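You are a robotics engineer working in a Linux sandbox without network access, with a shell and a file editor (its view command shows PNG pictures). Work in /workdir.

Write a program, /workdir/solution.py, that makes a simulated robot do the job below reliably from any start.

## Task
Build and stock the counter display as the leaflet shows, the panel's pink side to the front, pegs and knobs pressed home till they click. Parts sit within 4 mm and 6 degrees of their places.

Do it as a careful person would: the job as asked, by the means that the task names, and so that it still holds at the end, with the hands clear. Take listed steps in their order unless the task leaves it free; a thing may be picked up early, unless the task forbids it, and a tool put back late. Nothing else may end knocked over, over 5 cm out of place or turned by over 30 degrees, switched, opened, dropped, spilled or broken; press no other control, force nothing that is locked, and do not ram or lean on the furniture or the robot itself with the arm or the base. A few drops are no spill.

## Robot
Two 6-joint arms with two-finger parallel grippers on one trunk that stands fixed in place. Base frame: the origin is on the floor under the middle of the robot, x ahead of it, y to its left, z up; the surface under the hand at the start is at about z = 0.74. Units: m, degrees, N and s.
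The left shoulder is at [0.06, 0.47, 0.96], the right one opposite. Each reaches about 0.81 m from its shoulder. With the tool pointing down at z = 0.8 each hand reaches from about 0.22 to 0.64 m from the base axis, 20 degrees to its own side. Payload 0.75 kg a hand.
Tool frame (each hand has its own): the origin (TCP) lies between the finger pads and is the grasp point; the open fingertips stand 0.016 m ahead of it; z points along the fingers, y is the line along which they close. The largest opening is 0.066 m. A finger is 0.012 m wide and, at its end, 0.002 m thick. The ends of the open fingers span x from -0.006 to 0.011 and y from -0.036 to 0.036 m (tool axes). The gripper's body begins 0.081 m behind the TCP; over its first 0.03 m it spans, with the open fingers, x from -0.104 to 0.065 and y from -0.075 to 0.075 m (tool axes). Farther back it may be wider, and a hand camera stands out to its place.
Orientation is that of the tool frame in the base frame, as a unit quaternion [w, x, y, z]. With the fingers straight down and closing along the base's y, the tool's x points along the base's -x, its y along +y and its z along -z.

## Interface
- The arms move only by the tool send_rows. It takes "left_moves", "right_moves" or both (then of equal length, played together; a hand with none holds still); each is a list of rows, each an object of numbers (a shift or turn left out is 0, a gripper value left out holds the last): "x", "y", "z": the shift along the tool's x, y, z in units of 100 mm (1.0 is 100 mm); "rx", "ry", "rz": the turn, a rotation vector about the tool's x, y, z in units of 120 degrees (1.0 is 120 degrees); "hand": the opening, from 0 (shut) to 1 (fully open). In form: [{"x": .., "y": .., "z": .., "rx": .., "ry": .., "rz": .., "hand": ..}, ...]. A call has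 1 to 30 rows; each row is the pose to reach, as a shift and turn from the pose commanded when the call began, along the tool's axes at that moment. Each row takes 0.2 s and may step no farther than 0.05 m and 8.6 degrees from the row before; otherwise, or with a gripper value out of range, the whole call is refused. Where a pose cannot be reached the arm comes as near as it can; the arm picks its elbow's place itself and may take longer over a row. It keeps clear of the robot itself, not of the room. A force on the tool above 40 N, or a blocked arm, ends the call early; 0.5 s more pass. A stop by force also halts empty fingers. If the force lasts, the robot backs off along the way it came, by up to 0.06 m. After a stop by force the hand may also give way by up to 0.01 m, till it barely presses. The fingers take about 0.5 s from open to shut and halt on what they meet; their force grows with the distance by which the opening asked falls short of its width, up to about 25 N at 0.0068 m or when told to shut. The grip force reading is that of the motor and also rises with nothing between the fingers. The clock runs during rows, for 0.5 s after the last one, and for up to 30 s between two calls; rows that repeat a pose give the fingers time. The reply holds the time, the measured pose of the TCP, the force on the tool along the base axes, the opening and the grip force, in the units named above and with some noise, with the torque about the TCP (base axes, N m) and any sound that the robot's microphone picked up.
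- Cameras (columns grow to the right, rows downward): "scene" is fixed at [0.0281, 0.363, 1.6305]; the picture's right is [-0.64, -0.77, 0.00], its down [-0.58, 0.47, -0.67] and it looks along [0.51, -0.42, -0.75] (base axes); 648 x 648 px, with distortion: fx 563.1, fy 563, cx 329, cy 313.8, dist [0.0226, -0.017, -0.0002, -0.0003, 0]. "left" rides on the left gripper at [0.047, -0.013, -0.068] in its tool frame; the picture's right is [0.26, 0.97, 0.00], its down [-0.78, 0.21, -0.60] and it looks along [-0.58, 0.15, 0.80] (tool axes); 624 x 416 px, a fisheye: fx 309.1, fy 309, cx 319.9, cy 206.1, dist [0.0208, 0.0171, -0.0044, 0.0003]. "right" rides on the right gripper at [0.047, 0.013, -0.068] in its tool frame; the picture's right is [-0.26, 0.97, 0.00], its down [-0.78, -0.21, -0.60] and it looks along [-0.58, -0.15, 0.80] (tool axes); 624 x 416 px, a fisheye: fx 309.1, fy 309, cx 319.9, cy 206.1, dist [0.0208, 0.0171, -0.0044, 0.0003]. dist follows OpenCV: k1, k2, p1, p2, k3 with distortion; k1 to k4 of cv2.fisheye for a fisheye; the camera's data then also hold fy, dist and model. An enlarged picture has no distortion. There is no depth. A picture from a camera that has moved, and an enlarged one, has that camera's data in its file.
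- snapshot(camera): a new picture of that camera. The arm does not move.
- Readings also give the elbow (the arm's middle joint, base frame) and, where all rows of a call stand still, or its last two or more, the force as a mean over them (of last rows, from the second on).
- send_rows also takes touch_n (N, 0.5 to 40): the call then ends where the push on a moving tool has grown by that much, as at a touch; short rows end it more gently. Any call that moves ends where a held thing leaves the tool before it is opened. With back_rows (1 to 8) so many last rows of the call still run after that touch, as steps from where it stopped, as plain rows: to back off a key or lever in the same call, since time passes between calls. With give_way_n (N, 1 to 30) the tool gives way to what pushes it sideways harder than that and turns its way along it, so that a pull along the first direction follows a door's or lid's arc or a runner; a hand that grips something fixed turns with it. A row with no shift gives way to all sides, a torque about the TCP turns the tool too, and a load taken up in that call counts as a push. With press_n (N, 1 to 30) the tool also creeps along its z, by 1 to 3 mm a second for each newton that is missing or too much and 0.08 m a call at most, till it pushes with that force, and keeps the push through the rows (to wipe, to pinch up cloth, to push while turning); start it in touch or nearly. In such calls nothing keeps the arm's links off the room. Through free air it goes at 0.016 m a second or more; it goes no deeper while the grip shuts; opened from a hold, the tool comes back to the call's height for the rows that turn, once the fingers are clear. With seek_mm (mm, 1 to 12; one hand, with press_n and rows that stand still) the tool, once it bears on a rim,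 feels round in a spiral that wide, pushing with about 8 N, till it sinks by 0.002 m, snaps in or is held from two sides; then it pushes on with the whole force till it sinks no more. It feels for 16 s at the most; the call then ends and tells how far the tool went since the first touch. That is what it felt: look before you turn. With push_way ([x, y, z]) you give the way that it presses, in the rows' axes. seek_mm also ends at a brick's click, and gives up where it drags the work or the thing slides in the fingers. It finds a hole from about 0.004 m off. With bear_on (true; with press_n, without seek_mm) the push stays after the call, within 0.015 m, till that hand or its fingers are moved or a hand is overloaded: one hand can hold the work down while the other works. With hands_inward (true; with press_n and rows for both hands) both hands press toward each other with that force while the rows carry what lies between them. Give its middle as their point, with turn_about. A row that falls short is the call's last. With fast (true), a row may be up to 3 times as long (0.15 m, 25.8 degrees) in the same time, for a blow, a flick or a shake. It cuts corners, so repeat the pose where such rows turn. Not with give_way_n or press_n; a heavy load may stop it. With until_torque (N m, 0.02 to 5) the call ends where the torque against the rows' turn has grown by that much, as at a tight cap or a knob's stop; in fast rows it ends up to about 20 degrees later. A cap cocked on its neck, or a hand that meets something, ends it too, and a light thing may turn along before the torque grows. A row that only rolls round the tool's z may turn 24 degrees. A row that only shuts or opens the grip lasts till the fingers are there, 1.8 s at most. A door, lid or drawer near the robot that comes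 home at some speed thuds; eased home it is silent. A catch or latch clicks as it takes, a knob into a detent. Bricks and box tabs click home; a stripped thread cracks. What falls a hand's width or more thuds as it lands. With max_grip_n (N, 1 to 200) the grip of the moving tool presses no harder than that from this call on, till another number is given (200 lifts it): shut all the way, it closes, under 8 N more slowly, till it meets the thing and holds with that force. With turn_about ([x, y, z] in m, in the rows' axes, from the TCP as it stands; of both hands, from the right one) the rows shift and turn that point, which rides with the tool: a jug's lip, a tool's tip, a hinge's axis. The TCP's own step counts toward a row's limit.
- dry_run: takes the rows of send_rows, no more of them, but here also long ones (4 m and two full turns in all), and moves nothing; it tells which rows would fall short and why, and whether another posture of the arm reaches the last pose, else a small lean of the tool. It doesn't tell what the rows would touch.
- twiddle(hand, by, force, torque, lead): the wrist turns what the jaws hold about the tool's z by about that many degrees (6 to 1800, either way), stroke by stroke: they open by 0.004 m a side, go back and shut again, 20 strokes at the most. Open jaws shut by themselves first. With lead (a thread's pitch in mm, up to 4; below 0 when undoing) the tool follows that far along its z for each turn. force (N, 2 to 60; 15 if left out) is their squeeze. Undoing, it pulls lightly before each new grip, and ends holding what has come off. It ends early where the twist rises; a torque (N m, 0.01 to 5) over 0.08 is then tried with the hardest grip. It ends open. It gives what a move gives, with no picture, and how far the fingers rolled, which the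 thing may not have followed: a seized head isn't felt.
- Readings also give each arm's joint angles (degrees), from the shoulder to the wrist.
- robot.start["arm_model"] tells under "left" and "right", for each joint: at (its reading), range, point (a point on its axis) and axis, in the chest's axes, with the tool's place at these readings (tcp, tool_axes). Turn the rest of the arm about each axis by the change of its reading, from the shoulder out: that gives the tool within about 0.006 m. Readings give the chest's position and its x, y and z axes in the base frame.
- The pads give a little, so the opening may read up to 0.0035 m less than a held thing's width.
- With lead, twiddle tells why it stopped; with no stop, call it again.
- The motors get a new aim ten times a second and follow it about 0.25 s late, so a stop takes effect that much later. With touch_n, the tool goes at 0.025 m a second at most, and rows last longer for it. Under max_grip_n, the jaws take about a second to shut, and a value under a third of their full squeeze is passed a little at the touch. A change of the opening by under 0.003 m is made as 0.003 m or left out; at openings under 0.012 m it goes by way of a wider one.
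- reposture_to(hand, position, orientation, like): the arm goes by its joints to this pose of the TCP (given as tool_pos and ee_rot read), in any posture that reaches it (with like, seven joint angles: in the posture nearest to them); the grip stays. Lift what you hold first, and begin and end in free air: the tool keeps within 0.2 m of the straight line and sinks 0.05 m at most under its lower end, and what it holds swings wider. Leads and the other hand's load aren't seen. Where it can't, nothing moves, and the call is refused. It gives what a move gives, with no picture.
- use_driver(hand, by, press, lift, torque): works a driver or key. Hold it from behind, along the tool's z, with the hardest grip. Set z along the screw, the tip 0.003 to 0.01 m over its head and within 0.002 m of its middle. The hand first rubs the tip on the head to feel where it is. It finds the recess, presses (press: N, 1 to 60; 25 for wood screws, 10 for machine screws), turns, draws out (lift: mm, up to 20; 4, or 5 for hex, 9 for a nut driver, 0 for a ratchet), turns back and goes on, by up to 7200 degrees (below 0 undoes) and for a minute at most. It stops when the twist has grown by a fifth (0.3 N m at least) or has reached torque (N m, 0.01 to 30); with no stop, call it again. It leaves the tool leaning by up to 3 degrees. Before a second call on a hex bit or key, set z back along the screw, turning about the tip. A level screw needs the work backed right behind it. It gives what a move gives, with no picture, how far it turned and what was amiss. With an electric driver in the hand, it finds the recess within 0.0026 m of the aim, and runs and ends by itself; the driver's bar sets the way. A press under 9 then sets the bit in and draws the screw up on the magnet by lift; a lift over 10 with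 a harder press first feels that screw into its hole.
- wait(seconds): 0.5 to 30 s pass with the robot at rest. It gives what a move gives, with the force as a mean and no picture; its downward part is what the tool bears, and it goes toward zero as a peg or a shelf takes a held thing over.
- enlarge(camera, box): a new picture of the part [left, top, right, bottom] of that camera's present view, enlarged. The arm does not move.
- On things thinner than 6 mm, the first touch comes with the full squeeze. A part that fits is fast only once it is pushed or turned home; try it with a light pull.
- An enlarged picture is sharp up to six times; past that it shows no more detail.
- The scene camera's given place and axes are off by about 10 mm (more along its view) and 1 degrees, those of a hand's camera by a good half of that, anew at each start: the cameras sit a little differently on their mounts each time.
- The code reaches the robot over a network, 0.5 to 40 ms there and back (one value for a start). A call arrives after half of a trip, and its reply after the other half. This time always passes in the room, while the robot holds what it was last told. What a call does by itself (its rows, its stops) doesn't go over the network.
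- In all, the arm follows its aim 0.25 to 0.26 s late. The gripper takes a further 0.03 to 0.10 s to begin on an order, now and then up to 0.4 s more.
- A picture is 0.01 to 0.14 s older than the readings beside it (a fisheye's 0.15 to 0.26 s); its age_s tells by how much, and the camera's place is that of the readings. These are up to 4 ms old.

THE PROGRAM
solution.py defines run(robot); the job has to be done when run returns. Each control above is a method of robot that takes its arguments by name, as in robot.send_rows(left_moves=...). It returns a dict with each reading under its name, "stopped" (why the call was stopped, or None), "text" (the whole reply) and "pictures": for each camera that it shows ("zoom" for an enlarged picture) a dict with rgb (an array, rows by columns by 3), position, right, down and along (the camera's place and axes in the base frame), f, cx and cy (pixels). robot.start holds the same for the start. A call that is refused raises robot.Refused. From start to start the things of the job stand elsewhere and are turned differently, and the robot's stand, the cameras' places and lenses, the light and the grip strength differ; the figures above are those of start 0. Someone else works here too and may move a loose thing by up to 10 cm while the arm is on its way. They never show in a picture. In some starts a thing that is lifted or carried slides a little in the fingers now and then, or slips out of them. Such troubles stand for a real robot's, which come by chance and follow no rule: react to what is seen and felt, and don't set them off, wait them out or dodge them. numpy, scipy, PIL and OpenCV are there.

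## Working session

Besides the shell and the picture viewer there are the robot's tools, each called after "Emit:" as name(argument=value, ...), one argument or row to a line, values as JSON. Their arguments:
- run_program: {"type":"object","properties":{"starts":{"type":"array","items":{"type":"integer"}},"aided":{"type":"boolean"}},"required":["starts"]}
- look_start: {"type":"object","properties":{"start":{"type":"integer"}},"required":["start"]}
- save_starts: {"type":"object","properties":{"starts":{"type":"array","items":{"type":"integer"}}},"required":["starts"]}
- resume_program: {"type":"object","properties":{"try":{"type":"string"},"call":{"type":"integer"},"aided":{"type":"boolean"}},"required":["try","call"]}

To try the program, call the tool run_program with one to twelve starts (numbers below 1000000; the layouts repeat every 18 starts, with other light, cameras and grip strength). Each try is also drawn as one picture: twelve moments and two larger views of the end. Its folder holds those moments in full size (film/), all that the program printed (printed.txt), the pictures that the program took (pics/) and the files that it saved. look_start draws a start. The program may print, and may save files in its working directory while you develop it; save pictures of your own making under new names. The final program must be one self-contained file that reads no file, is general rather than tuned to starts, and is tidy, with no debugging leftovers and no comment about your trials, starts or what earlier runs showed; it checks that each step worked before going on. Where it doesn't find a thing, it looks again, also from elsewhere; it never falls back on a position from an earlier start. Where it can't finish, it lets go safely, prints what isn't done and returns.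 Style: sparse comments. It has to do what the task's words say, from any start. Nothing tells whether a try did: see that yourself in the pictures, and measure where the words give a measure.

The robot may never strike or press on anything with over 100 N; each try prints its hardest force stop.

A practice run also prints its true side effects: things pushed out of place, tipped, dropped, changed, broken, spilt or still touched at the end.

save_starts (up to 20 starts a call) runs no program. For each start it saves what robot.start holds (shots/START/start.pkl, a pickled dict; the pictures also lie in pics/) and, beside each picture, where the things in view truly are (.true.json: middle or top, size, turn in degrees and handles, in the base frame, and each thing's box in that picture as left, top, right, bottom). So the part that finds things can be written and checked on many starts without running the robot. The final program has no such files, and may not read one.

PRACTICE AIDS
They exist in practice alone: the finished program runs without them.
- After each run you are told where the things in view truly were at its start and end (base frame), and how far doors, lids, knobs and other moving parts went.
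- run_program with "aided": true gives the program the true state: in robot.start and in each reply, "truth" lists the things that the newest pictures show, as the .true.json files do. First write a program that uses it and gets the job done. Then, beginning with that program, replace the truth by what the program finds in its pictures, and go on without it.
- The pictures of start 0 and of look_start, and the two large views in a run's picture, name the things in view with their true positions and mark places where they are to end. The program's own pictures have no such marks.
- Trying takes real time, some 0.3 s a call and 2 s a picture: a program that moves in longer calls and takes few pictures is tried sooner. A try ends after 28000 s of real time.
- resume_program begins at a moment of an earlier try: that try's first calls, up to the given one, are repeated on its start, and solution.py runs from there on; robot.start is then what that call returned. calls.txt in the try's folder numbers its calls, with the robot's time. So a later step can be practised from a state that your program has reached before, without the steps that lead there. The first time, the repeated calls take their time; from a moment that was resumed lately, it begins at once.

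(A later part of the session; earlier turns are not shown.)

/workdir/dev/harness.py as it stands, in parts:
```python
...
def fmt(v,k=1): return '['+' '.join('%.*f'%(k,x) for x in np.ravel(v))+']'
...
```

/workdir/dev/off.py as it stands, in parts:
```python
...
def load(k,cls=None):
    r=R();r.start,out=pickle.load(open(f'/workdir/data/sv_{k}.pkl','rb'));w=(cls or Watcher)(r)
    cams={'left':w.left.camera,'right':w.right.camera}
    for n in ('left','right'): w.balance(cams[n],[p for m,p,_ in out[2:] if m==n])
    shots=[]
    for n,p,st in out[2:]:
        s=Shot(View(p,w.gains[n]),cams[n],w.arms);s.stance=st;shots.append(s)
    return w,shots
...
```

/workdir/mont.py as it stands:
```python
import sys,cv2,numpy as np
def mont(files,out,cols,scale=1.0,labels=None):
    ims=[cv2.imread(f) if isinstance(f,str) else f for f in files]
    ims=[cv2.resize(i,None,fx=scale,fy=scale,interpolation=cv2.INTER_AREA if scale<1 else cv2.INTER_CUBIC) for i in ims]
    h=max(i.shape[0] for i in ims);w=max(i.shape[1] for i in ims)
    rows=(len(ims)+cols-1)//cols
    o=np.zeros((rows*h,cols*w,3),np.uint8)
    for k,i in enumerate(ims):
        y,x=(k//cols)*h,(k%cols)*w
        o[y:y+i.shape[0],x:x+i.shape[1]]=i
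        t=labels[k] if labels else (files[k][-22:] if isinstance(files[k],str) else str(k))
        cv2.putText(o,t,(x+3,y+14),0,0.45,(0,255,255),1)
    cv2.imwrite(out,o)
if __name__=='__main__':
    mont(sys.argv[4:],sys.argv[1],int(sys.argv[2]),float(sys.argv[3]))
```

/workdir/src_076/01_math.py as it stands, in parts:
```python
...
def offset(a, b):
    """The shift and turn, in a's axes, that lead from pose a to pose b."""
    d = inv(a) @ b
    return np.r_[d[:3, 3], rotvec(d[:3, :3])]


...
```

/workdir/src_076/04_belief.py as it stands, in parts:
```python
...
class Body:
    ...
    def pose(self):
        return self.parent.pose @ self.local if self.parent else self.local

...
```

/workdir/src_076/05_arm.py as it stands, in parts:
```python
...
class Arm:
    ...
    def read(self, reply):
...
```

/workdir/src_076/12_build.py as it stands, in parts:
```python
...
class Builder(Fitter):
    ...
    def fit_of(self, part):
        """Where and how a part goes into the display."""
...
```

```bash
cd /workdir; ./l 076_start98 220 | grep -v "^#" | sed -n '/CHECKPOINT panel/,/CHECKPOINT peg 2/p' | head -90; ls runs/076_start98 runs/076_start98/film
```

```text
CHECKPOINT panel 317
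STEP peg1 t=720.9 08:36:22
GRASP peg right [0.0 -3.0 -22.9] z [0.00 -0.98 0.17] x [0.00 0.17 0.98] -0.02
  > at peg [-0.3 -0.1 -0.4][-0.1 0.4 -0.4] [-21 28 112 8 31 153]
  > grope 0.0185 [0.     0.     0.0012]
  > lift 0 [1.0 -1.3 7.3]
  > lift 0 [0.7 -0.1 15.0]
  > lift 0 [0.4 0.4 29.1]
  > regarded peg aside [0.1 -5.2 8.9] gaps [19.5] sd [1.03 1.52 0.50] tilt [-0.4 1.0 9.2]
  > across [-0.49 0.85 0.17] [-0.22 0.42 0.88]
  > seen peg aside [-0.0 0.5 -1.2] gaps [10.2] sd [2.30 1.55 0.73] tilt [-0.0 -0.2 0.5]
  > seen peg aside [-0.0 0.8 -2.3] gaps [10.5] sd [0.85 1.43 0.35] tilt [0.0 -0.3 0.6]
  > eased peg aside [0.0 0.0 -0.9] gaps [4.7] sd [0.87 1.44 0.39] tilt [-0.0 -0.2 0.3]
  > eased peg aside [0.0 -0.3 -2.0] gaps [2.4] sd [0.87 1.44 0.40] tilt [-0.0 -0.0 0.2]
  > eased peg aside [0.0 0.1 -3.9] gaps [2.9] sd [0.87 1.44 0.41] tilt [0.2 0.1 0.1]
  > eased peg aside [0.0 -0.5 0.9] gaps [2.4] sd [0.88 1.44 0.42] tilt [0.2 0.3 -0.3]
  > eased peg aside [-0.0 -0.2 1.6] gaps [2.3] sd [0.89 1.44 0.43] tilt [0.1 0.3 -0.0]
  > eased peg aside [-0.1 1.8 0.5] gaps [1.4] sd [0.89 1.44 0.44] tilt [-0.2 0.4 0.3]
  > pecked peg aside [-0.0 0.9 0.2] gaps [-2.7] sd [0.90 1.45 0.47] tilt [0.3 0.4 0.3]
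  > seen peg aside [-0.0 1.2 0.5] gaps [1.5] sd [0.88 1.41 0.35] tilt [-2.2 1.9 0.2]
  > lead [0.0 -0.7 -0.4]
  > seen peg aside [0.0 0.2 0.5] gaps [13.6] sd [2.26 1.44 0.45] tilt [-0.5 0.7 -0.3]
  > eased peg aside [-0.0 -0.6 -1.5] gaps [3.7] sd [2.23 1.44 0.47] tilt [0.5 -0.1 -0.0]
  > eased peg aside [0.1 0.8 4.4] gaps [2.5] sd [2.33 1.44 0.48] tilt [-0.0 0.1 0.6]
  > eased peg aside [-0.1 -2.2 -4.3] gaps [3.7] sd [2.19 1.44 0.49] tilt [0.1 -0.2 -0.3]
  > eased peg aside [0.0 -1.8 -1.2] gaps [2.4] sd [2.24 1.44 0.50] tilt [-0.2 -0.0 -0.4]
  > eased peg aside [0.1 1.4 3.4] gaps [2.4] sd [2.32 1.44 0.51] tilt [-0.2 0.1 0.4]
  > eased peg aside [0.0 0.3 0.6] gaps [2.5] sd [2.28 1.44 0.52] tilt [0.3 0.2 0.3]
  > pecked peg aside [0.1 -0.1 2.1] gaps [-1.7] sd [2.30 1.45 0.54] tilt [0.1 0.1 0.0]
  > seen peg aside [0.0 0.5 0.5] gaps [-0.8] sd [0.94 1.42 0.38] tilt [2.2 -0.3 0.2]
GRASP brace [-93.0 5.7 -31.0] [0.70 -0.59 -0.40] -0.02
  > braced [-0.8 -1.7 -0.3][-0.1 -0.2 0.4] [25 48 74 64 92 -36]
  > press 2.0 2.0 [-0.2 2.3 0.1] [-0.1 0.0 0.1] [5 14 6] [18 -7 -7] [-7.1 -5.6 -9.6]
  > press 4.5 4.5 [-0.2 2.4 -1.2] [-0.3 -0.1 0.5] [4 19 8] [6 1 -3] [-6.5 -10.1 -17.8]
  > press 7.0 7.0 [0.4 2.9 -2.4] [-0.4 -0.2 0.6] [-1 14 6] [14 -3 -3] [-4.3 -5.9 -11.7]
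  > press 9.5 9.5 [0.8 2.6 -2.4] [-0.8 -0.0 1.3] [-14 -11 -1] [16 -4 -3] [-0.0 9.4 19.1]
  > press 12.0 12.0 [1.5 2.6 -4.7] [-1.4 0.7 2.1] [-12 -3 -0] [4 2 -2] [-2.9 5.3 8.7]
  > press 14.5 14.5 [2.3 1.7 -4.1] [-1.3 0.6 2.3] [-14 -1 1] [10 2 -2] [-0.9 3.2 7.7]
  > press 17.0 17.0 [4.5 0.9 -2.8] [-2.0 1.6 2.2] [-23 -14 -2] [10 1 -3] [2.9 9.4 23.4]
  > left peg 0.98 224 [-0.1 -0.1 -0.6][-3.0 0.4 0.0]
CHECKPOINT peg1 404
STEP peg2 t=856.3 08:38:40
GRASP peg right [0.0 -3.0 -22.9] z [0.00 -0.98 0.17] x [0.00 -0.17 -0.98] -0.12
  > at peg [-0.8 -0.0 -0.0][-0.1 -0.1 0.1] [-14 27 113 5 31 -19]
  > lift 0 [0.8 0.5 8.9]
  > lift 0 [0.7 0.4 17.2]
  > lift 0 [0.5 -0.4 31.3]
  > regarded peg aside [0.0 -1.4 6.5] gaps [21.5] sd [0.88 1.48 0.39] tilt [0.5 -0.3 0.1]
  > across [-0.47 0.87 0.15] [-0.79 0.42 0.44]
  > seen peg aside [0.0 -0.6 -1.0] gaps [5.7] sd [0.83 0.49 0.42] tilt [-0.4 -0.1 -0.1]
  > seen peg aside [0.0 -1.1 -3.0] gaps [5.0] sd [0.34 0.37 0.21] tilt [-0.5 0.0 -0.2]
  > eased peg aside [0.0 -0.5 -0.8] gaps [2.5] sd [0.39 0.41 0.28] tilt [0.2 0.3 0.2]
  > eased peg aside [-0.0 0.2 -1.2] gaps [1.3] sd [0.40 0.42 0.30] tilt [0.2 0.2 -0.0]
  > eased peg aside [-0.0 1.1 -1.6] gaps [4.2] sd [0.42 0.44 0.32] tilt [-0.1 0.2 -0.1]
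  > eased peg aside [-0.0 0.6 0.3] gaps [3.2] sd [0.43 0.45 0.33] tilt [-0.0 0.1 0.0]
  > eased peg aside [0.0 -1.7 -1.2] gaps [4.3] sd [0.44 0.46 0.34] tilt [0.1 0.1 -0.3]
  > eased peg aside [-0.0 0.1 -1.0] gaps [1.5] sd [0.45 0.47 0.36] tilt [0.1 0.1 -0.0]
  > pecked peg aside [-0.0 0.6 0.1] gaps [-2.6] sd [0.47 0.48 0.38] tilt [0.1 0.2 0.1]
  > seen peg aside [-0.0 0.7 0.2] gaps [1.1] sd [0.41 0.56 0.23] tilt [-2.4 1.0 0.2]
GRASP brace [-31.0 6.2 -31.0] [0.66 -0.50 -0.56] 0.15
  > braced [-0.9 -0.9 -1.2][0.2 -0.3 0.1] [32 47 69 59 82 24]
  > press 2.0 2.0 [-0.0 0.9 -0.2] [-0.1 -0.0 0.2] [-2 -1 3] [18 -9 -6] [-3.2 1.9 4.2]
  > press 4.5 4.5 [0.6 0.8 -0.0] [-0.2 -0.4 0.6] [-11 -10 -1] [2 1 -3] [2.7 6.9 17.8]
  > press 7.0 7.0 [0.6 1.1 -0.0] [-0.9 -0.3 1.6] [-9 -5 2] [-2 5 -1] [-1.0 5.0 11.1]
  > press 9.5 9.5 [1.1 0.9 -0.0] [-0.9 -0.6 3.3] [-20 -20 -3] [-1 5 -1] [3.7 14.0 28.4]
  > press 12.0 12.0 [2.2 0.7 0.1] [-0.9 -0.5 3.4] [-21 -16 -2] [11 -1 -2] [4.9 11.5 26.3]
  > press 14.5 14.5 [4.9 0.9 0.2] [-2.7 1.2 0.9] [-25 -21 -4] [22 -6 -3] [5.1 14.9 31.7]
  > left peg 0.96 211 [0.1 0.0 -0.3][-0.8 0.4 -0.0]
CHECKPOINT peg2 476
STEP peg3 t=1006.7 08:41:18
GRASP peg right [0.0 -3.0 -22.9] z [0.00 -0.98 0.17] x [0.00 -0.17 -0.98] -0.13
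  > at peg [-0.3 -0.5 -0.8][-0.1 -0.3 0.2] [-7 26 115 3 29 -11]
  > lift 0 [-1.3 0.5 6.0]
  > lift 0 [-3.2 -0.4 10.5]
  > lift 0 [-0.7 -0.1 17.2]
  > lift 0 [-0.8 -1.0 26.7]
  > regarded peg aside [-0.0 -0.3 6.2] gaps [19.3] sd [1.49 1.50 0.40] tilt [-0.3 -0.2 -0.1]
  > across [-0.68 0.72 0.11] [0.35 0.50 0.79]
  > seen peg aside [-0.0 1.0 0.5] gaps [8.3] sd [0.31 0.41 0.46] tilt [-0.1 -0.1 -0.7]
  > seen peg aside [-0.0 0.4 -0.9] gaps [7.9] sd [0.21 0.26 0.20] tilt [-0.1 -0.1 -1.1]
  > eased peg aside [0.0 -0.3 -0.1] gaps [2.3] sd [0.28 0.31 0.27] tilt [-0.1 0.0 0.1]
  > pecked peg aside [0.0 -0.2 0.8] gaps [-3.2] sd [0.32 0.35 0.31] tilt [-0.1 0.1 -0.0]
  > seen peg aside [0.0 -0.2 0.1] gaps [0.5] sd [0.49 0.43 0.22] tilt [-0.8 0.3 0.0]
GRASP brace [31.0 6.4 -31.0] [0.70 -0.41 -0.59] 0.02
  > braced [-0.9 0.2 -1.1][0.0 -0.3 0.2] [37 49 62 59 73 8]
  > press 2.0 2.0 [-0.0 0.8 0.2] [-0.3 -0.3 0.4] [-13 -16 -2] [14 -8 -5] [4.4 11.6 20.8]
  > press 4.5 4.5 [0.6 0.5 0.2] [-0.4 -0.3 0.5] [-12 -14 -1] [5 -1 -3] [2.9 10.9 17.8]
  > press 7.0 7.0 [1.3 1.5 0.0] [-0.6 0.1 1.5] [-9 -2 4] [14 -6 -1] [0.1 2.9 4.7]
  > press 9.5 9.5 [1.6 1.5 -0.1] [-0.5 0.3 1.5] [-8 3 4] [9 -1 -2] [-2.8 0.3 2.9]
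  > press 12.0 12.0 [2.1 0.6 0.0] [-1.0 0.7 1.2] [-20 -16 -3] [17 -4 -2] [3.1 11.6 22.5]
runs/076_start98:
blacktub.pkl
bluecard.pkl
calls.txt
drawingback.pkl
film
film.png
findingtheparts.pkl
greentub.pkl
header.pkl
lastlook.pkl
leftknob.pkl
leftpost.pkl
log.txt
makingready.pkl
moves.pkl
orangetub.pkl
ov
panel.pkl
peg1.pkl
peg2.pkl
peg3.pkl
peg4.pkl
pics
placingthebase.pkl
printed.txt
purplecard.pkl
redcard.pkl
rightknob.pkl
rightpost.pkl
solution.py
sv.pkl
yellowcard.pkl

runs/076_start98/film:
00_0s.png
01_44s.png
02_155s.png
03_241s.png
04_368s.png
05_554s.png
06_844s.png
07_1166s.png
08_1435s.png
09_1686s.png
10_2076s.png
11_2402s.png
```

```bash
cd /workdir; tail -30 runs/076_start98/printed.txt | cut -c1-260; ./l 076_start98 220 | grep -v "^#" | sed -n '/STEP redcard/,/CHECKPOINT redcard/p' | head -40; grep -n "last" runs/076_start98/log.txt | head
```

```text
True
STEP redcard t=1280.4 08:46:36
GRASP red card right [16.0 0.0 3.0] z [-0.34 0.00 -0.94] x [0.94 0.00 -0.34] -0.91
  > at red card [-0.7 -0.4 0.3][0.2 -0.1 0.2] [6 54 51 -22 79 100]
  > lift 0 [0.3 0.1 7.9]
  > lift 0 [-1.7 -0.9 13.9]
  > lift 0 [-0.1 0.7 33.7]
  > regarded red card aside [0.1 -0.4 -3.2] gaps [20.5] sd [1.15 1.14 0.62] tilt [1.0 -2.5 -1.6]
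  > across [-0.62 0.74 0.26] [0.33 0.85 0.40]
  > seen red card aside [-0.0 0.3 0.2] gaps [7.9] sd [0.45 0.83 0.67] tilt [0.2 0.8 0.4]
  > seen red card aside [0.0 -0.1 -0.8] gaps [7.8] sd [0.35 0.57 0.48] tilt [0.1 0.4 0.1]
  > eased red card aside [0.0 -0.9 0.0] gaps [3.2] sd [0.39 0.58 0.48] tilt [0.1 0.1 0.1]
  > pecked red card aside [0.0 0.7 -1.1] gaps [-12.6] sd [0.48 0.62 0.49] tilt [0.0 0.0 0.2]
  > seen red card aside [0.0 0.5 -0.7] gaps [-12.6] sd [0.53 0.64 0.40] tilt [-0.0 -0.2 0.4]
  > seen red card aside [0.0 -0.7 -0.2] gaps [-28.1] sd [0.57 0.67 0.34] tilt [0.6 -1.2 -0.2]
  > left red card 0.78 213 [0.5 0.7 -0.2][-1.5 -2.6 1.0]
CHECKPOINT redcard 650
2339:STEP lastlook t=2374.5 09:03:38
2421:  > last [np.float32(0.94), np.float32(1.0), np.float32(1.0), np.float32(0.99), np.float32(0.98), np.float64(0.95), np.float64(0.97), np.float64(0.94), np.float64(0.96), np.float32(0.96), np.float32(0.95), np.float32(0.91), np.float32(0.84), np.float32(0.93), np.float32(0.95), np.float32(0.99), np.float32(0.98), np.float32(0.98)]
2422:CHECKPOINT lastlook 1157
```

View /workdir/runs/076_start98/film.png

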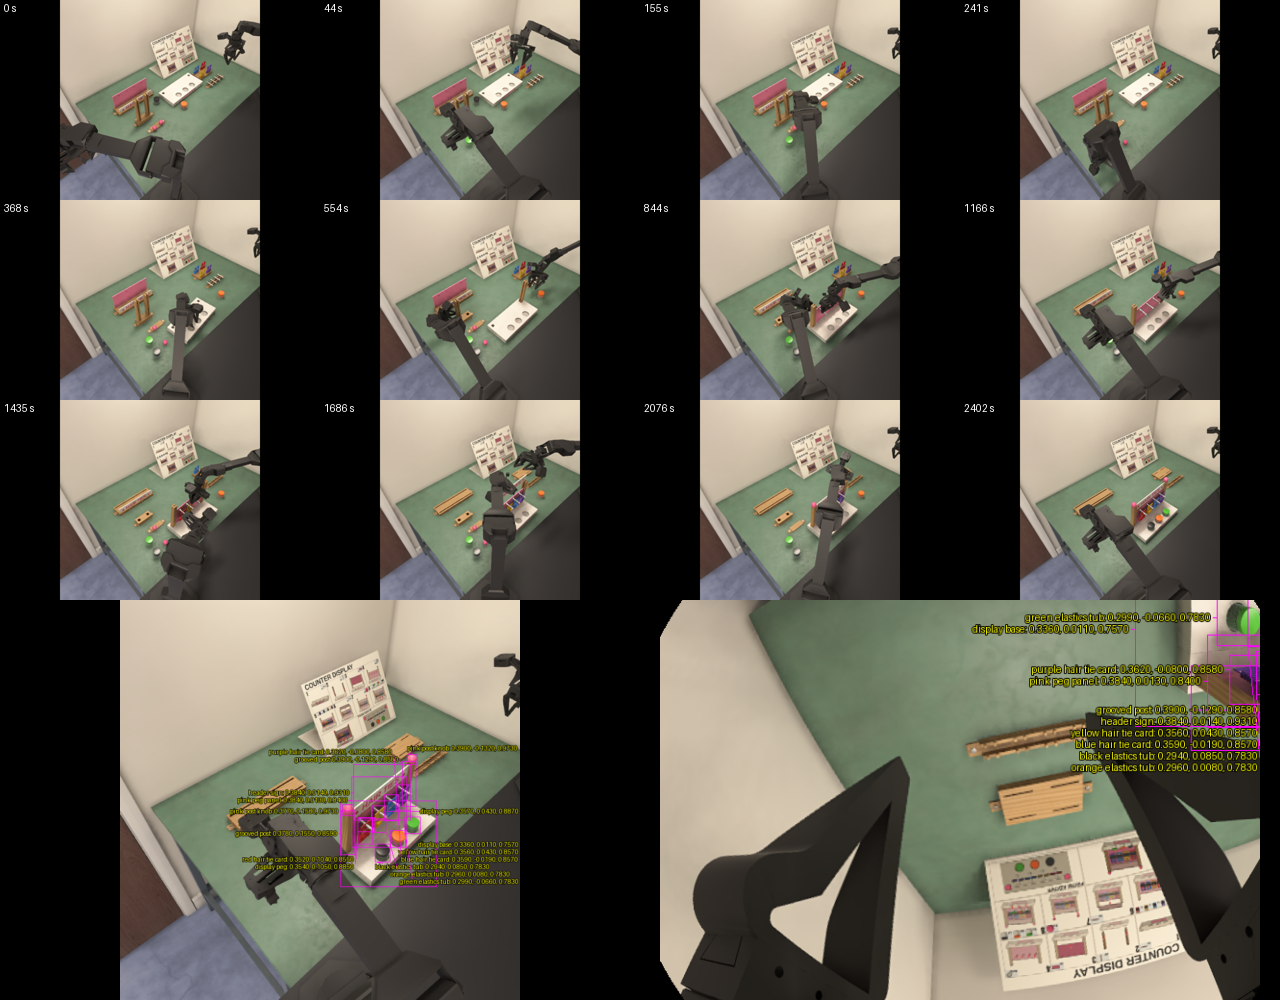

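```bash
cd /workdir; ls runs/076_start98/pics | tail -12; ls runs/076_start98/ov | tail -12; cat dev/dry.py | head -40; cat src/02_parts.py
```

```text
960_zoom.json
960_zoom.png
973_right.json
973_right.png
974_left.json
974_left.png
979_zoom.json
979_zoom.png
982_zoom.json
982_zoom.png
988_zoom.json
988_zoom.png
1113_225_l.jpg
1130_226_r.jpg
1131_227_l.jpg
1136_228_r.jpg
1139_229_r.jpg
1142_230_r.jpg
1144_231_r.jpg
1148_232_r.jpg
1153_233_l.jpg
1153_234_l.jpg
1157_235_r.jpg
1157_236_r.jpg
from d9 import *
from harness import fmt,twist,reshape,where
import traceback,lib
def dry(cls):
    class Dry(cls):
        rows=0;calls=0;pics=0;worst=9
        def send(s,arm,commands,hand=None,**o):
            s.calls+=1;s.rows+=len(commands)
            if hand is not None: arm.width=hand if hand>0 else getattr(s,'_thick',.01)
            return True
        def follow(s,arm,path,*a,**k):
            cls.follow(s,arm,path,*a,**k);arm.drift*=0;arm.joints=np.array(path[-1]);arm.command=arm.flange(arm.rest(arm.joints));return True
        def ease(s,arm,goal,*a,**k): arm.joints=arm.solve(goal)[0];s.calls+=1;return True
        def press(s,*a): return True
        def resume(s,arm): arm.calls=0
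        def settle(s,arm,goal,*a,**k): arm.joints=arm.solve(goal)[0];return True
        def shoot(s,camera,target=None,radius=None): s.pics+=1;return Shot(None,camera,s.arms)
        def study(s,shot,body,least=.5): return .9,100
        def clasp(s,arm,body,grasp,thickness,*a,**k): s._thick=thickness;return cls.clasp(s,arm,body,grasp,thickness,*a,**k)
    return Dry
def dry_world(k,cls):
    w=world(k,dry(cls));reshape(w);lib.print=lambda *a,**k:None
    for a in w.arms: a.joints=a.solve(aim((0.27,0.45*a.sign,1.07),0,5*DEG))[0]
    return w
def cp(name,cls):
    job,n=pickle.load(open('/workdir/runs/'+name+'.pkl','rb'));job.__class__=dry(cls);reshape(job)
    lib.print=lambda *a,**k:print(*a) if str(a[0]).startswith(('GRASP','no ','the ')) else None
    return job
class _R:
    class Refused(Exception): pass
_dw,_cp=dry_world,cp
def dry_world(k,cls):
    w=_dw(k,cls);w.robot=_R;return w
def cp(name,cls):
    w=_cp(name,cls);w.robot=_R;return w

# ---------------------------------------------------------------- the parts (mm)

BASE_HEIGHT, SOCKET_U, SOCKET_V = 34.0, 142.0, 48.0
WELLS, WELL_V, WELL_DEPTH = (-75.0, 0.0, 75.0), -40.0, 12.0
POST_HEIGHT, TENON_X, TENON_LENGTH = 185.0, 4.0, 26.0
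PANEL_HEIGHT, HEADER_HEIGHT = 132.0, 50.0
HOLES, HOLE_DROP = (-93.0, -31.0, 31.0, 93.0), 18.0
CARD_HOLE, CARD_OUT, CARD_SAG = 13.0, 25.0, 2.5
STUB, PEG_LENGTH, TUB_HEIGHT = 7.5, 53.0, 42.0
KNOB_FLAT, DOWEL = 11.5, 10.0


def base_shape():
    """x runs along the base, y to its rear; the origin is the middle of its top."""
    shape = Shape("white", 2.0).box((-165, 165), (-75, 75), (-BASE_HEIGHT, 0))
    for u in (-SOCKET_U, SOCKET_U):
        for a, b in ((X, Y), (Y, -X), (-X, -Y), (-Y, X)):
            middle = np.array([u, SOCKET_V, 0]) + 8.2 * a
            shape.edge(middle - 8.0 * b, middle + 8.0 * b, Z, -a)
    for u in WELLS:
        shape.hole((u, WELL_V, 0), Z, 22.2)
    return shape


def post_shape():
    """x is the way the groove opens; the origin is the foot of the dowel."""
    foot = -POST_HEIGHT
    shape = Shape("wood", 1.5).box((-8, 8), (-11, 11), (foot, 0))
    cheek = (11, 0), (4.6, 0), (3, -3.7), (3, foot), (11, foot)
    for side in (-1, 1):
        shape.block([(x, side * y, z) for x in (8, 15.9) for y, z in cheek])
    shape.block([(TENON_X + a * half, b * half, foot - drop) for a, b in grid((-1, 1), (-1, 1))
                 for half, drop in ((8, 0), (8, TENON_LENGTH - 3), (6.5, TENON_LENGTH))])
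    return shape.joined().lathe((2.8, 0), (2.8, 8), (1.55, 10), sharp=(2,), joints=(0,))


def panel_shape():
    """x runs along the panel, y to its rear; the origin is the middle of its top edge."""
    shape = Shape("pink", 1.5).box((-136.5, 136.5), (-2.5, 2.5), (-PANEL_HEIGHT, 0))
    for u in HOLES:
        shape.hole((u, -2.5, -HOLE_DROP), -Y, 4.2).hole((u, 2.5, -HOLE_DROP), Y, 4.2)
    return shape


def header_shape():
    return Shape("white", 2.0).box((-136.5, 136.5), (-2.5, 2.5), (-HEADER_HEIGHT, 0))


def peg_shape():
    """z runs towards the stub; the origin is the face of the collar that meets the panel."""
    shape = Shape("steel", 0.7, 0.17).lathe((9.5, -3), (9.5, 0), sharp=(0, 1))
    shape.lathe((5, -43), (5, -3), joints=(0, 1)).lathe((3.7, 0), (3.7, 5.7), (2.7, STUB), joints=(0,))
    return shape.lathe((2.6, -52.3), (6, -47.5), (6, -45.4), (5, -43), sharp=(0,), joints=(3,))


def card_shape(colour):
    """y runs to the card's back; the origin is the middle of its hole."""
    shape = Shape(colour, 1.0).box((-24, 24), (-1, 1), (CARD_HOLE - 82, CARD_HOLE))
    shape.box((-29, 29), (-5.3, 5.3), (CARD_HOLE - 72, CARD_HOLE - 42), edges=False).joined()
    return shape.hole((0, -1, 0), -Y, 7.5).hole((0, 1, 0), Y, 7.5)


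def knob_shape():
    """The origin is its middle, and the hole opens towards -z."""
    profile = np.array([(11.1, 0), (14, 4), (13.4, 15.6), (8, 21.7), (0, 25)]) - (0, KNOB_FLAT)
    return Shape("pink", 0.8, 0.22).lathe(*profile).hole((0, 0, 0.6 - KNOB_FLAT), -Z, 3.8)


def ball_shape():
    """Stands in for a knob while it isn't known which way up that lies."""
    angles = np.linspace(0, np.pi, 11)
    return Shape("pink", 1.5, 0.8).lathe(*(13.2 * np.column_stack([np.sin(angles), -np.cos(angles)])).round(3))


def tub_shape(colour):
    """The origin is the middle of the lid's top."""
    shape = Shape(colour, 1.0).lathe((21, -9), (21, 0), sharp=(0, 1))
    shape.solids.append(Solid([(z * Z + 20 * s) * MM for z in (-42, -9) for s in ring_of(Z, 12)]))
    return shape


def rack_shape(half_length, half_width, height):
    """A block that is screwed down by a tab at each end."""
    shape = Shape("wood").box((-half_length, half_length), (-half_width, half_width), (0, height), False)
    return shape.box((-half_length - 24, half_length + 24), (-11, 11), (0, 6), False)


def fingers_shape(width):
    """The fingers' outline as the hand's own camera sees it, in the tool frame."""
    shape = Shape("finger", 0.8)
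    corners = np.array([(13.5, 12.0, -8), (8.7, 1.5, 16), (8.7, 0, 16), (-1.1, -0.15, 15.65), (-11.8, 2.8, -14)])
    front, back, inner, outer = (1, 0, 0.35), (-1, 0, 0.33), (0, -1, -0.08), (0, 1, 0.3)
    for side in (-1, 1):
        flip = np.array([1, side, 1])
        line = (corners + Y * width / MM / 2) * flip
        for i, (first, second) in enumerate(((front, outer), (front, Z), (inner, Z), (inner, back))):
            shape.edge(line[i], line[i + 1], flip * first, flip * second)
    return shape


def finger_beads():
    """Spheres that fill one finger, whose tip's inner face lies at y = 0."""
    beads = []
    for z in (15, 12, 8.5, 4, -1.5, -8, -16, -26, -38, -50, -64):
        left = np.interp(z, (-64, -52, -14, 16), (-22, -29, -11.8, -1.1))
        right = np.interp(z, (-64, -52, -35, 16), (22, 33, 21, 8.7))
        inner, outer = 0.094 * (16 - z), np.interp(z, (-64, -40, -8, 16), (28, 24, 12, 1.5))
        radius = (outer - inner) / 2
        count = int((right - left) / max(1.6 * radius, 3.5)) + 1
        beads += [(x, inner + radius, z, radius) for x in np.linspace(left + radius, right - radius, count)]
    return np.array(beads) * MM


def palm_beads(side):
    """Spheres that fill the gripper's body, both cameras and the wrist."""
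    beads = [(x, y, -84, 15) for x in (-8, 5) for y in np.linspace(-64, 64, 9)]
    beads += [(x, 0, -110, 27) for x in (-18, 0)] + [(-52, 0, -122, 17), (26, 0, -94, 14)]
    beads += [(x, y, z, 15) for x, z in ((-72, -123), (-78, -108), (-93, -115), (-94, -105)) for y in (-10, 10)]
    beads += [(55, -15 * side, -77, 13), (38, -10 * side, -84, 9), (0, 0, -150, 40), (0, 0, -195, 36)]
    return np.array(beads) * MM
```

```bash
cd /workdir; python3 mont.py v/a.png 2 1.0 runs/076_start98/ov/1153_233_l.jpg runs/076_start98/ov/1153_234_l.jpg runs/076_start98/ov/1157_235_r.jpg runs/076_start98/ov/1157_236_r.jpg; cat > /tmp/q.py <<'E'
from dry import *
import glob
for f in sorted(glob.glob('/workdir/runs/07[236]_start*/lastlook.pkl')):
    w,n=pickle.load(open(f,'rb'))
    print(f[14:27],[fmt(offset(w.fit_of(p).home,p.pose)[3:5]/DEG) for p in w.pegs])
E
./py /tmp/q.py
```

```text
Traceback (most recent call last):
  File "/tmp/q.py", line 5, in <module>
    print(f[14:27],[fmt(offset(w.fit_of(p).home,p.pose)[3:5]/DEG) for p in w.pegs])
                               ^^^^^^^^
AttributeError: 'Finder' object has no attribute 'fit_of'
```

View /workdir/v/a.png

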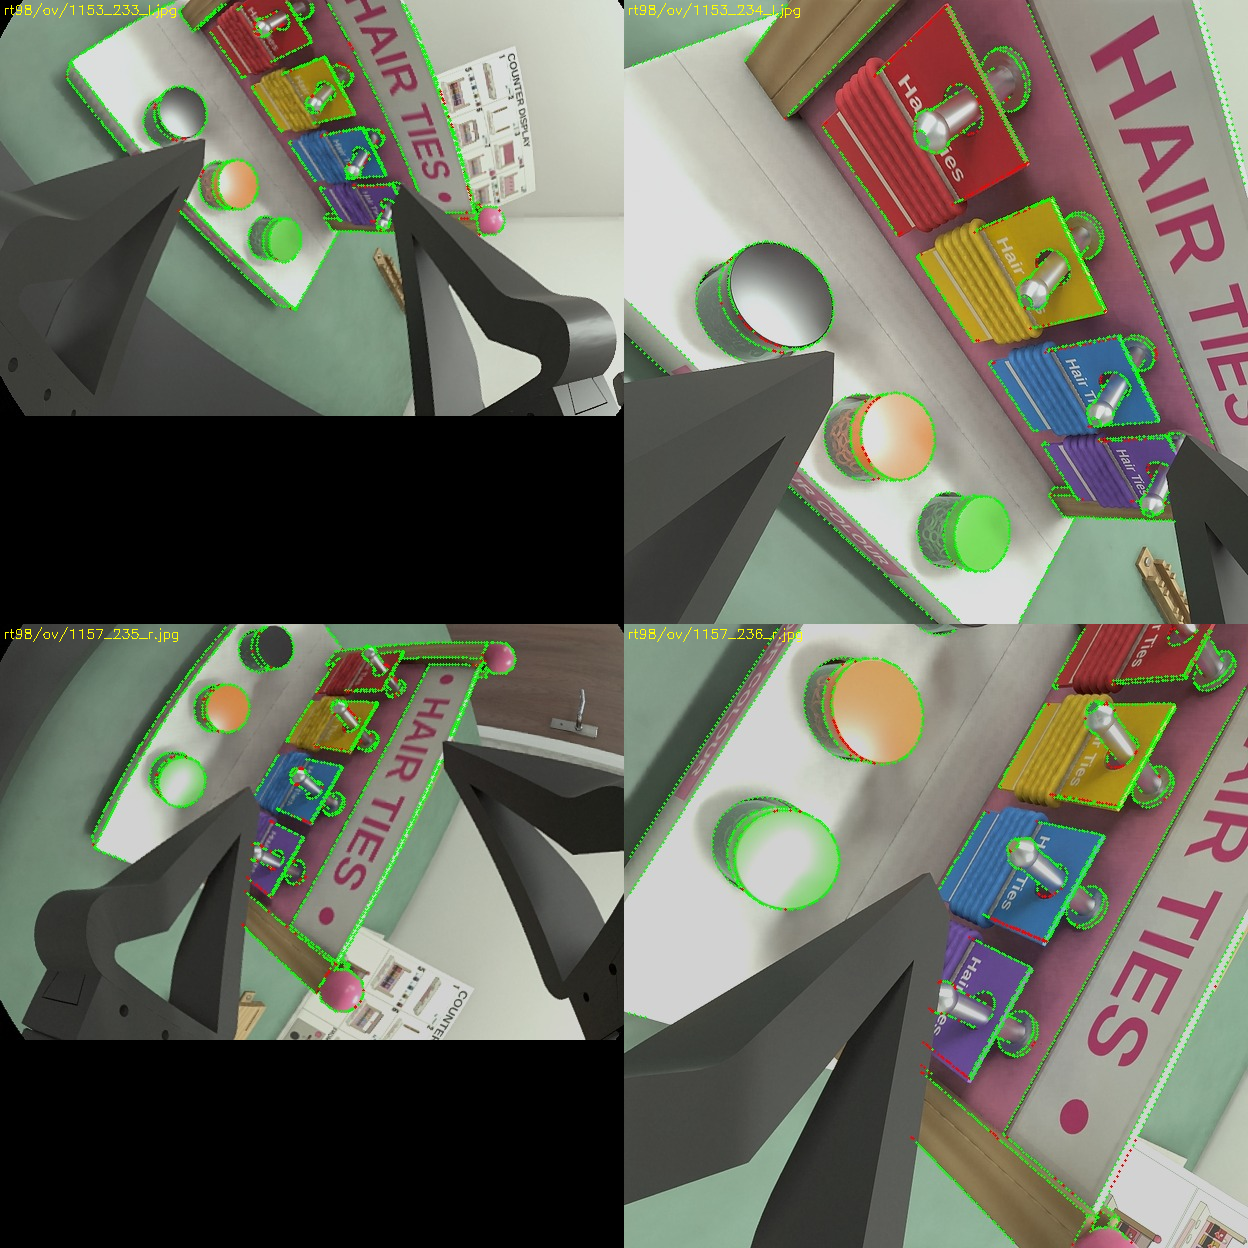

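```bash
cd /workdir; cat > /tmp/q.py <<'E'
from dry import *
import glob
for f in sorted(glob.glob('/workdir/runs/07[236]_start*/lastlook.pkl')):
    w,n=pickle.load(open(f,'rb'));w.__class__=Builder
    print(f[14:27],[fmt(offset(w.fit_of(p).home,p.pose)[3:5]/DEG) for p in w.pegs], fmt([np.degrees(np.arcsin(p.pose[2,2])) for p in w.pegs]))
E
./py /tmp/q.py; grep -h "left peg" runs/07[0-6]_start*/log.txt | awk -F'[][]' '{print $4}' | awk '{printf "%.1f\n", sqrt($1*$1+$2*$2)}' | sort -n | uniq -c | tail -25
```

```text
073_start73/l ['[-0.1 -0.4]', '[-0.1 -0.1]', '[-0.3 0.1]', '[-1.8 -0.4]'] [0.3 0.4 0.5 2.1]
073_start79/l ['[-0.7 0.5]', '[-2.5 -0.0]', '[-0.7 -0.3]', '[-0.6 -0.2]'] [0.8 2.4 0.6 0.6]
073_start84/l ['[-0.7 0.4]', '[-0.6 -0.1]', '[-0.6 -0.1]', '[-1.1 -0.2]'] [1.2 1.0 1.1 1.5]
073_start85/l ['[-1.0 0.5]', '[-0.2 0.3]', '[-0.4 -0.4]', '[-2.3 -0.1]'] [1.5 0.6 0.7 2.6]
073_start86/l ['[-1.6 0.7]', '[-0.4 -0.2]', '[-0.7 -0.1]', '[-1.2 0.0]'] [1.5 0.1 0.4 0.9]
073_start87/l ['[-0.2 0.3]', '[-1.1 0.1]', '[0.1 0.2]', '[-0.3 -0.4]'] [1.0 1.8 0.7 1.1]
073_start88/l ['[-0.2 0.4]', '[-0.4 0.7]', '[-0.3 -0.1]', '[-0.5 -0.2]'] [0.9 1.2 0.9 1.1]
073_start89/l ['[-0.5 0.3]', '[-0.2 -0.0]', '[-1.4 -0.4]', '[-0.3 0.1]'] [1.0 0.5 1.7 0.7]
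076_start100/ ['[-1.2 -0.2]', '[-0.8 0.3]', '[-1.0 -0.1]', '[-1.2 -0.1]'] [1.4 1.1 1.2 1.5]
076_start101/ ['[-1.2 -0.1]', '[0.0 -0.1]', '[-0.3 -0.0]', '[-0.9 -0.1]'] [1.5 0.4 0.7 1.4]
076_start102/ ['[-0.9 0.2]', '[-0.9 0.2]', '[-0.0 -0.2]', '[-1.1 -0.6]'] [1.6 1.6 0.7 1.9]
076_start103/ ['[-1.2 0.2]', '[-2.1 -0.6]', '[-0.3 -0.2]', '[-0.2 -1.0]'] [1.4 2.2 0.5 0.5]
076_start92/l ['[-1.7 0.3]', '[-1.0 0.2]', '[-0.5 -0.3]', '[-1.1 -0.2]'] [1.9 1.3 0.7 1.4]
076_start93/l ['[-0.4 -0.1]', '[-0.8 0.2]', '[-0.5 -0.3]', '[-1.6 -0.5]'] [0.8 1.1 0.9 2.0]
076_start94/l ['[-2.6 0.9]', '[-1.8 0.6]', '[-1.0 -0.2]', '[-0.0 -0.1]'] [2.6 1.8 0.9 -0.0]
076_start95/l ['[-0.2 0.0]', '[-1.5 -1.2]', '[-0.9 0.9]', '[-1.0 -0.1]'] [0.5 1.4 1.3 1.3]
076_start96/l ['[-1.3 0.3]', '[-0.7 0.1]', '[-0.8 -0.3]', '[-0.8 -0.5]'] [1.9 1.2 1.4 1.5]
076_start98/l ['[-4.1 0.3]', '[-0.7 0.4]', '[-0.5 -0.1]', '[-0.5 -0.5]'] [4.1 0.9 0.7 0.7]
076_start99/l ['[-0.0 -0.2]', '[-1.2 -0.0]', '[-1.2 0.2]', '[-0.5 -0.5]'] [0.0 1.2 1.3 0.6]
      2 0.0
      9 0.1
     13 0.2
     10 0.3
     16 0.4
     14 0.5
      9 0.6
     12 0.7
     15 0.8
     17 0.9
      7 1.0
      4 1.1
      5 1.2
      9 1.3
      3 1.4
      4 1.5
      3 1.6
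      1 1.7
      2 1.8
      1 1.9
      1 2.3
      1 2.6
      1 2.8
      1 3.0
```

```bash
cd /workdir; cat > /tmp/q.py <<'E'
from dry import *
import glob,re
rows=[]
for f in sorted(glob.glob('/workdir/runs/076_start*/lastlook.pkl')):
    w,n=pickle.load(open(f,'rb'));w.__class__=Builder
    L=open(f.replace('lastlook.pkl','log.txt')).read()
    for k,p in enumerate(w.pegs):
        seg=L.split(f'STEP peg{k+1}')[1].split(f'CHECKPOINT peg{k+1}')[0]
        pr=[l for l in seg.splitlines() if '> press' in l][-1]
        seen=[l for l in seg.split('> press')[0].splitlines() if '> seen' in l][-1]
        pk=[l for l in seg.split('> press')[0].splitlines() if '> pecked' in l][-1]
        v=re.findall(r'\[([^]]*)\]',pr); s=re.findall(r'\[([^]]*)\]',seen)
        print(f[14:27],k+1,'push',pr.split()[2],'d',v[0],'brace',v[1],'| aside',s[0],'tilt',s[3],'| end',fmt(offset(w.fit_of(p).home,p.pose)[3:5]/DEG))
E
./py /tmp/q.py
```

```text
076_start100/ 1 push 14.5 d 7.0 0.5 -0.2 brace -0.8 1.0 1.0 | aside -0.0 1.0 0.2 tilt -1.6 0.9 0.1 | end [-1.2 -0.2]
076_start100/ 2 push 17.0 d 4.0 0.2 -0.5 brace -2.8 0.7 3.0 | aside -0.0 0.1 -0.1 tilt -1.3 0.7 -0.2 | end [-0.8 0.3]
076_start100/ 3 push 14.5 d 5.0 1.0 -0.1 brace -1.3 1.0 1.3 | aside 0.0 -0.4 0.2 tilt -2.3 0.9 -0.4 | end [-1.0 -0.1]
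076_start100/ 4 push 17.0 d 4.4 -0.0 0.2 brace -3.5 1.8 1.1 | aside 0.0 -0.1 0.2 tilt -1.3 -0.4 -0.1 | end [-1.2 -0.1]
076_start101/ 1 push 14.5 d 5.7 0.1 -0.0 brace -2.3 1.2 1.1 | aside 0.0 0.4 -0.1 tilt -0.2 0.6 -0.0 | end [-1.2 -0.1]
076_start101/ 2 push 17.0 d 4.4 0.6 0.0 brace -2.9 2.1 0.1 | aside 0.0 0.0 0.2 tilt -1.1 0.9 0.1 | end [0.0 -0.1]
076_start101/ 3 push 17.0 d 5.4 0.3 -0.3 brace -1.7 0.8 2.1 | aside 0.0 0.0 0.2 tilt -2.1 1.0 0.1 | end [-0.3 -0.0]
076_start101/ 4 push 14.5 d 2.4 1.5 -0.3 brace -3.9 1.9 -1.9 | aside -0.0 -0.0 -0.2 tilt -0.1 0.3 -0.2 | end [-0.9 -0.1]
076_start102/ 1 push 17.0 d 4.1 1.4 -0.0 brace -3.1 1.0 -0.1 | aside 0.0 0.2 0.1 tilt -1.0 1.2 0.1 | end [-0.9 0.2]
076_start102/ 2 push 17.0 d 5.1 0.8 -0.6 brace -2.9 0.5 2.0 | aside -0.0 0.4 -0.2 tilt -1.2 0.2 -1.1 | end [-0.9 0.2]
076_start102/ 3 push 14.5 d 4.9 -0.1 -0.2 brace -3.2 0.4 1.5 | aside 0.0 -0.3 0.1 tilt -0.4 0.0 -0.3 | end [-0.0 -0.2]
076_start102/ 4 push 14.5 d 5.8 0.3 -0.0 brace -2.5 -0.5 2.1 | aside -0.0 0.3 0.6 tilt -0.1 -0.0 -0.0 | end [-1.1 -0.6]
076_start103/ 1 push 17.0 d 4.3 1.0 0.2 brace -2.3 1.1 1.1 | aside 0.0 -0.1 0.3 tilt -1.5 0.3 0.0 | end [-1.2 0.2]
076_start103/ 2 push 14.5 d 6.0 -0.1 0.0 brace -1.2 1.2 1.7 | aside 0.1 -0.3 1.0 tilt -3.7 0.3 0.1 | end [-2.1 -0.6]
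076_start103/ 3 push 14.5 d 5.2 -0.8 -0.1 brace -2.7 0.4 1.1 | aside 0.0 -0.4 0.3 tilt -1.7 -0.3 -0.0 | end [-0.3 -0.2]
076_start103/ 4 push 12.0 d 4.5 -0.3 1.1 brace -2.3 1.5 0.6 | aside 0.0 -0.5 0.8 tilt 1.0 -0.1 -0.3 | end [-0.2 -1.0]
076_start92/l 1 push 17.0 d 5.5 1.5 -0.6 brace -2.2 1.7 -0.1 | aside 0.0 -0.2 -0.2 tilt -2.2 1.1 0.1 | end [-1.7 0.3]
076_start92/l 2 push 17.0 d 5.2 1.1 -0.3 brace -1.6 1.1 0.5 | aside -0.0 0.4 0.3 tilt -2.6 1.1 -0.2 | end [-1.0 0.2]
076_start92/l 3 push 17.0 d 4.7 0.5 -0.2 brace -2.8 -0.3 2.0 | aside 0.0 -0.7 0.1 tilt -0.4 -0.2 0.2 | end [-0.5 -0.3]
076_start92/l 4 push 14.5 d 3.8 0.1 -0.4 brace -3.5 0.4 0.5 | aside 0.0 -0.8 -0.3 tilt -2.1 -0.2 -0.2 | end [-1.1 -0.2]
076_start93/l 1 push 17.0 d 5.6 -0.9 -0.0 brace -2.1 0.2 3.6 | aside -0.0 0.3 -0.1 tilt -1.0 0.7 -0.1 | end [-0.4 -0.1]
076_start93/l 2 push 17.0 d 5.2 -0.4 -0.2 brace -1.9 -0.0 1.9 | aside -0.0 0.6 -0.3 tilt -1.6 1.0 -0.1 | end [-0.8 0.2]
076_start93/l 3 push 14.5 d 3.7 0.8 0.4 brace -2.9 0.3 1.2 | aside 0.0 0.4 0.5 tilt -1.2 0.1 0.0 | end [-0.5 -0.3]
076_start93/l 4 push 14.5 d 4.4 1.5 -0.3 brace -1.7 -0.2 1.7 | aside -0.0 0.4 0.4 tilt -1.3 0.4 -0.2 | end [-1.6 -0.5]
076_start94/l 1 push 17.0 d 3.9 0.7 -1.2 brace -2.9 1.5 -1.0 | aside -0.0 -0.7 -0.4 tilt -0.2 0.2 0.0 | end [-2.6 0.9]
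076_start94/l 2 push 14.5 d 4.3 0.5 -0.4 brace -2.0 1.3 -0.3 | aside 0.0 0.5 0.6 tilt -2.0 0.1 -0.2 | end [-1.8 0.6]
076_start94/l 3 push 14.5 d 5.1 -0.3 -0.5 brace -2.9 0.4 3.3 | aside 0.0 0.4 0.1 tilt -2.6 0.7 0.1 | end [-1.0 -0.2]
076_start94/l 4 push 14.5 d 5.5 1.1 -0.0 brace -2.4 1.0 1.7 | aside 0.0 0.9 0.1 tilt -2.0 -0.7 -0.1 | end [-0.0 -0.1]
076_start95/l 1 push 17.0 d 4.7 0.8 -0.0 brace -2.1 0.0 3.2 | aside -0.0 0.2 -0.0 tilt -1.3 1.0 -0.1 | end [-0.2 0.0]
076_start95/l 2 push 17.0 d 5.4 1.2 -0.7 brace -2.3 0.7 1.4 | aside 0.0 -0.8 -0.2 tilt -0.5 0.7 -0.1 | end [-1.5 -1.2]
076_start95/l 3 push 17.0 d 4.1 2.3 0.2 brace -2.2 2.6 -0.2 | aside -0.0 0.4 0.5 tilt -0.1 0.5 0.4 | end [-0.9 0.9]
076_start95/l 4 push 14.5 d 4.4 1.0 -0.6 brace -3.1 -0.2 1.9 | aside -0.0 0.6 0.0 tilt -1.7 -0.5 -0.1 | end [-1.0 -0.1]
076_start96/l 1 push 17.0 d 5.6 2.2 0.3 brace -1.2 1.2 0.4 | aside 0.0 0.2 -0.3 tilt -0.5 0.5 -0.0 | end [-1.3 0.3]
076_start96/l 2 push 14.5 d 4.9 -0.1 0.2 brace -1.8 1.2 1.8 | aside 0.0 0.6 0.4 tilt -1.4 1.4 -0.1 | end [-0.7 0.1]
076_start96/l 3 push 14.5 d 5.9 -0.3 0.3 brace -2.3 1.2 1.5 | aside 0.0 -0.6 0.3 tilt -2.1 -0.3 -0.1 | end [-0.8 -0.3]
076_start96/l 4 push 14.5 d 5.9 -0.4 0.0 brace -2.1 -0.0 1.1 | aside -0.0 -0.1 -0.5 tilt -1.6 -0.8 -0.2 | end [-0.8 -0.5]
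076_start98/l 1 push 17.0 d 4.5 0.9 -2.8 brace -2.0 1.6 2.2 | aside 0.0 0.5 0.5 tilt 2.2 -0.3 0.2 | end [-4.1 0.3]
076_start98/l 2 push 14.5 d 4.9 0.9 0.2 brace -2.7 1.2 0.9 | aside -0.0 0.7 0.2 tilt -2.4 1.0 0.2 | end [-0.7 0.4]
076_start98/l 3 push 17.0 d 4.6 -0.1 0.0 brace -2.7 0.7 2.2 | aside 0.0 -0.2 0.1 tilt -0.8 0.3 0.0 | end [-0.5 -0.1]
076_start98/l 4 push 17.0 d 4.6 0.9 -0.6 brace -3.3 0.4 1.9 | aside -0.0 0.5 0.2 tilt -0.5 -0.2 -0.1 | end [-0.5 -0.5]
076_start99/l 1 push 17.0 d 4.3 0.7 -0.0 brace -2.9 -0.1 3.5 | aside 0.0 0.4 0.5 tilt -1.7 1.0 -0.5 | end [-0.0 -0.2]
076_start99/l 2 push 17.0 d 5.6 0.5 -0.5 brace -2.1 0.1 3.1 | aside -0.0 0.5 0.1 tilt -2.1 0.6 0.0 | end [-1.2 -0.0]
076_start99/l 3 push 14.5 d 5.3 -0.8 -0.2 brace -1.8 0.1 3.4 | aside 0.0 -0.0 0.5 tilt -1.6 0.3 -0.3 | end [-1.2 0.2]
076_start99/l 4 push 17.0 d 5.5 -0.7 -0.1 brace -2.2 0.0 3.8 | aside 0.0 -0.0 0.0 tilt -1.4 -0.7 -0.2 | end [-0.5 -0.5]
```

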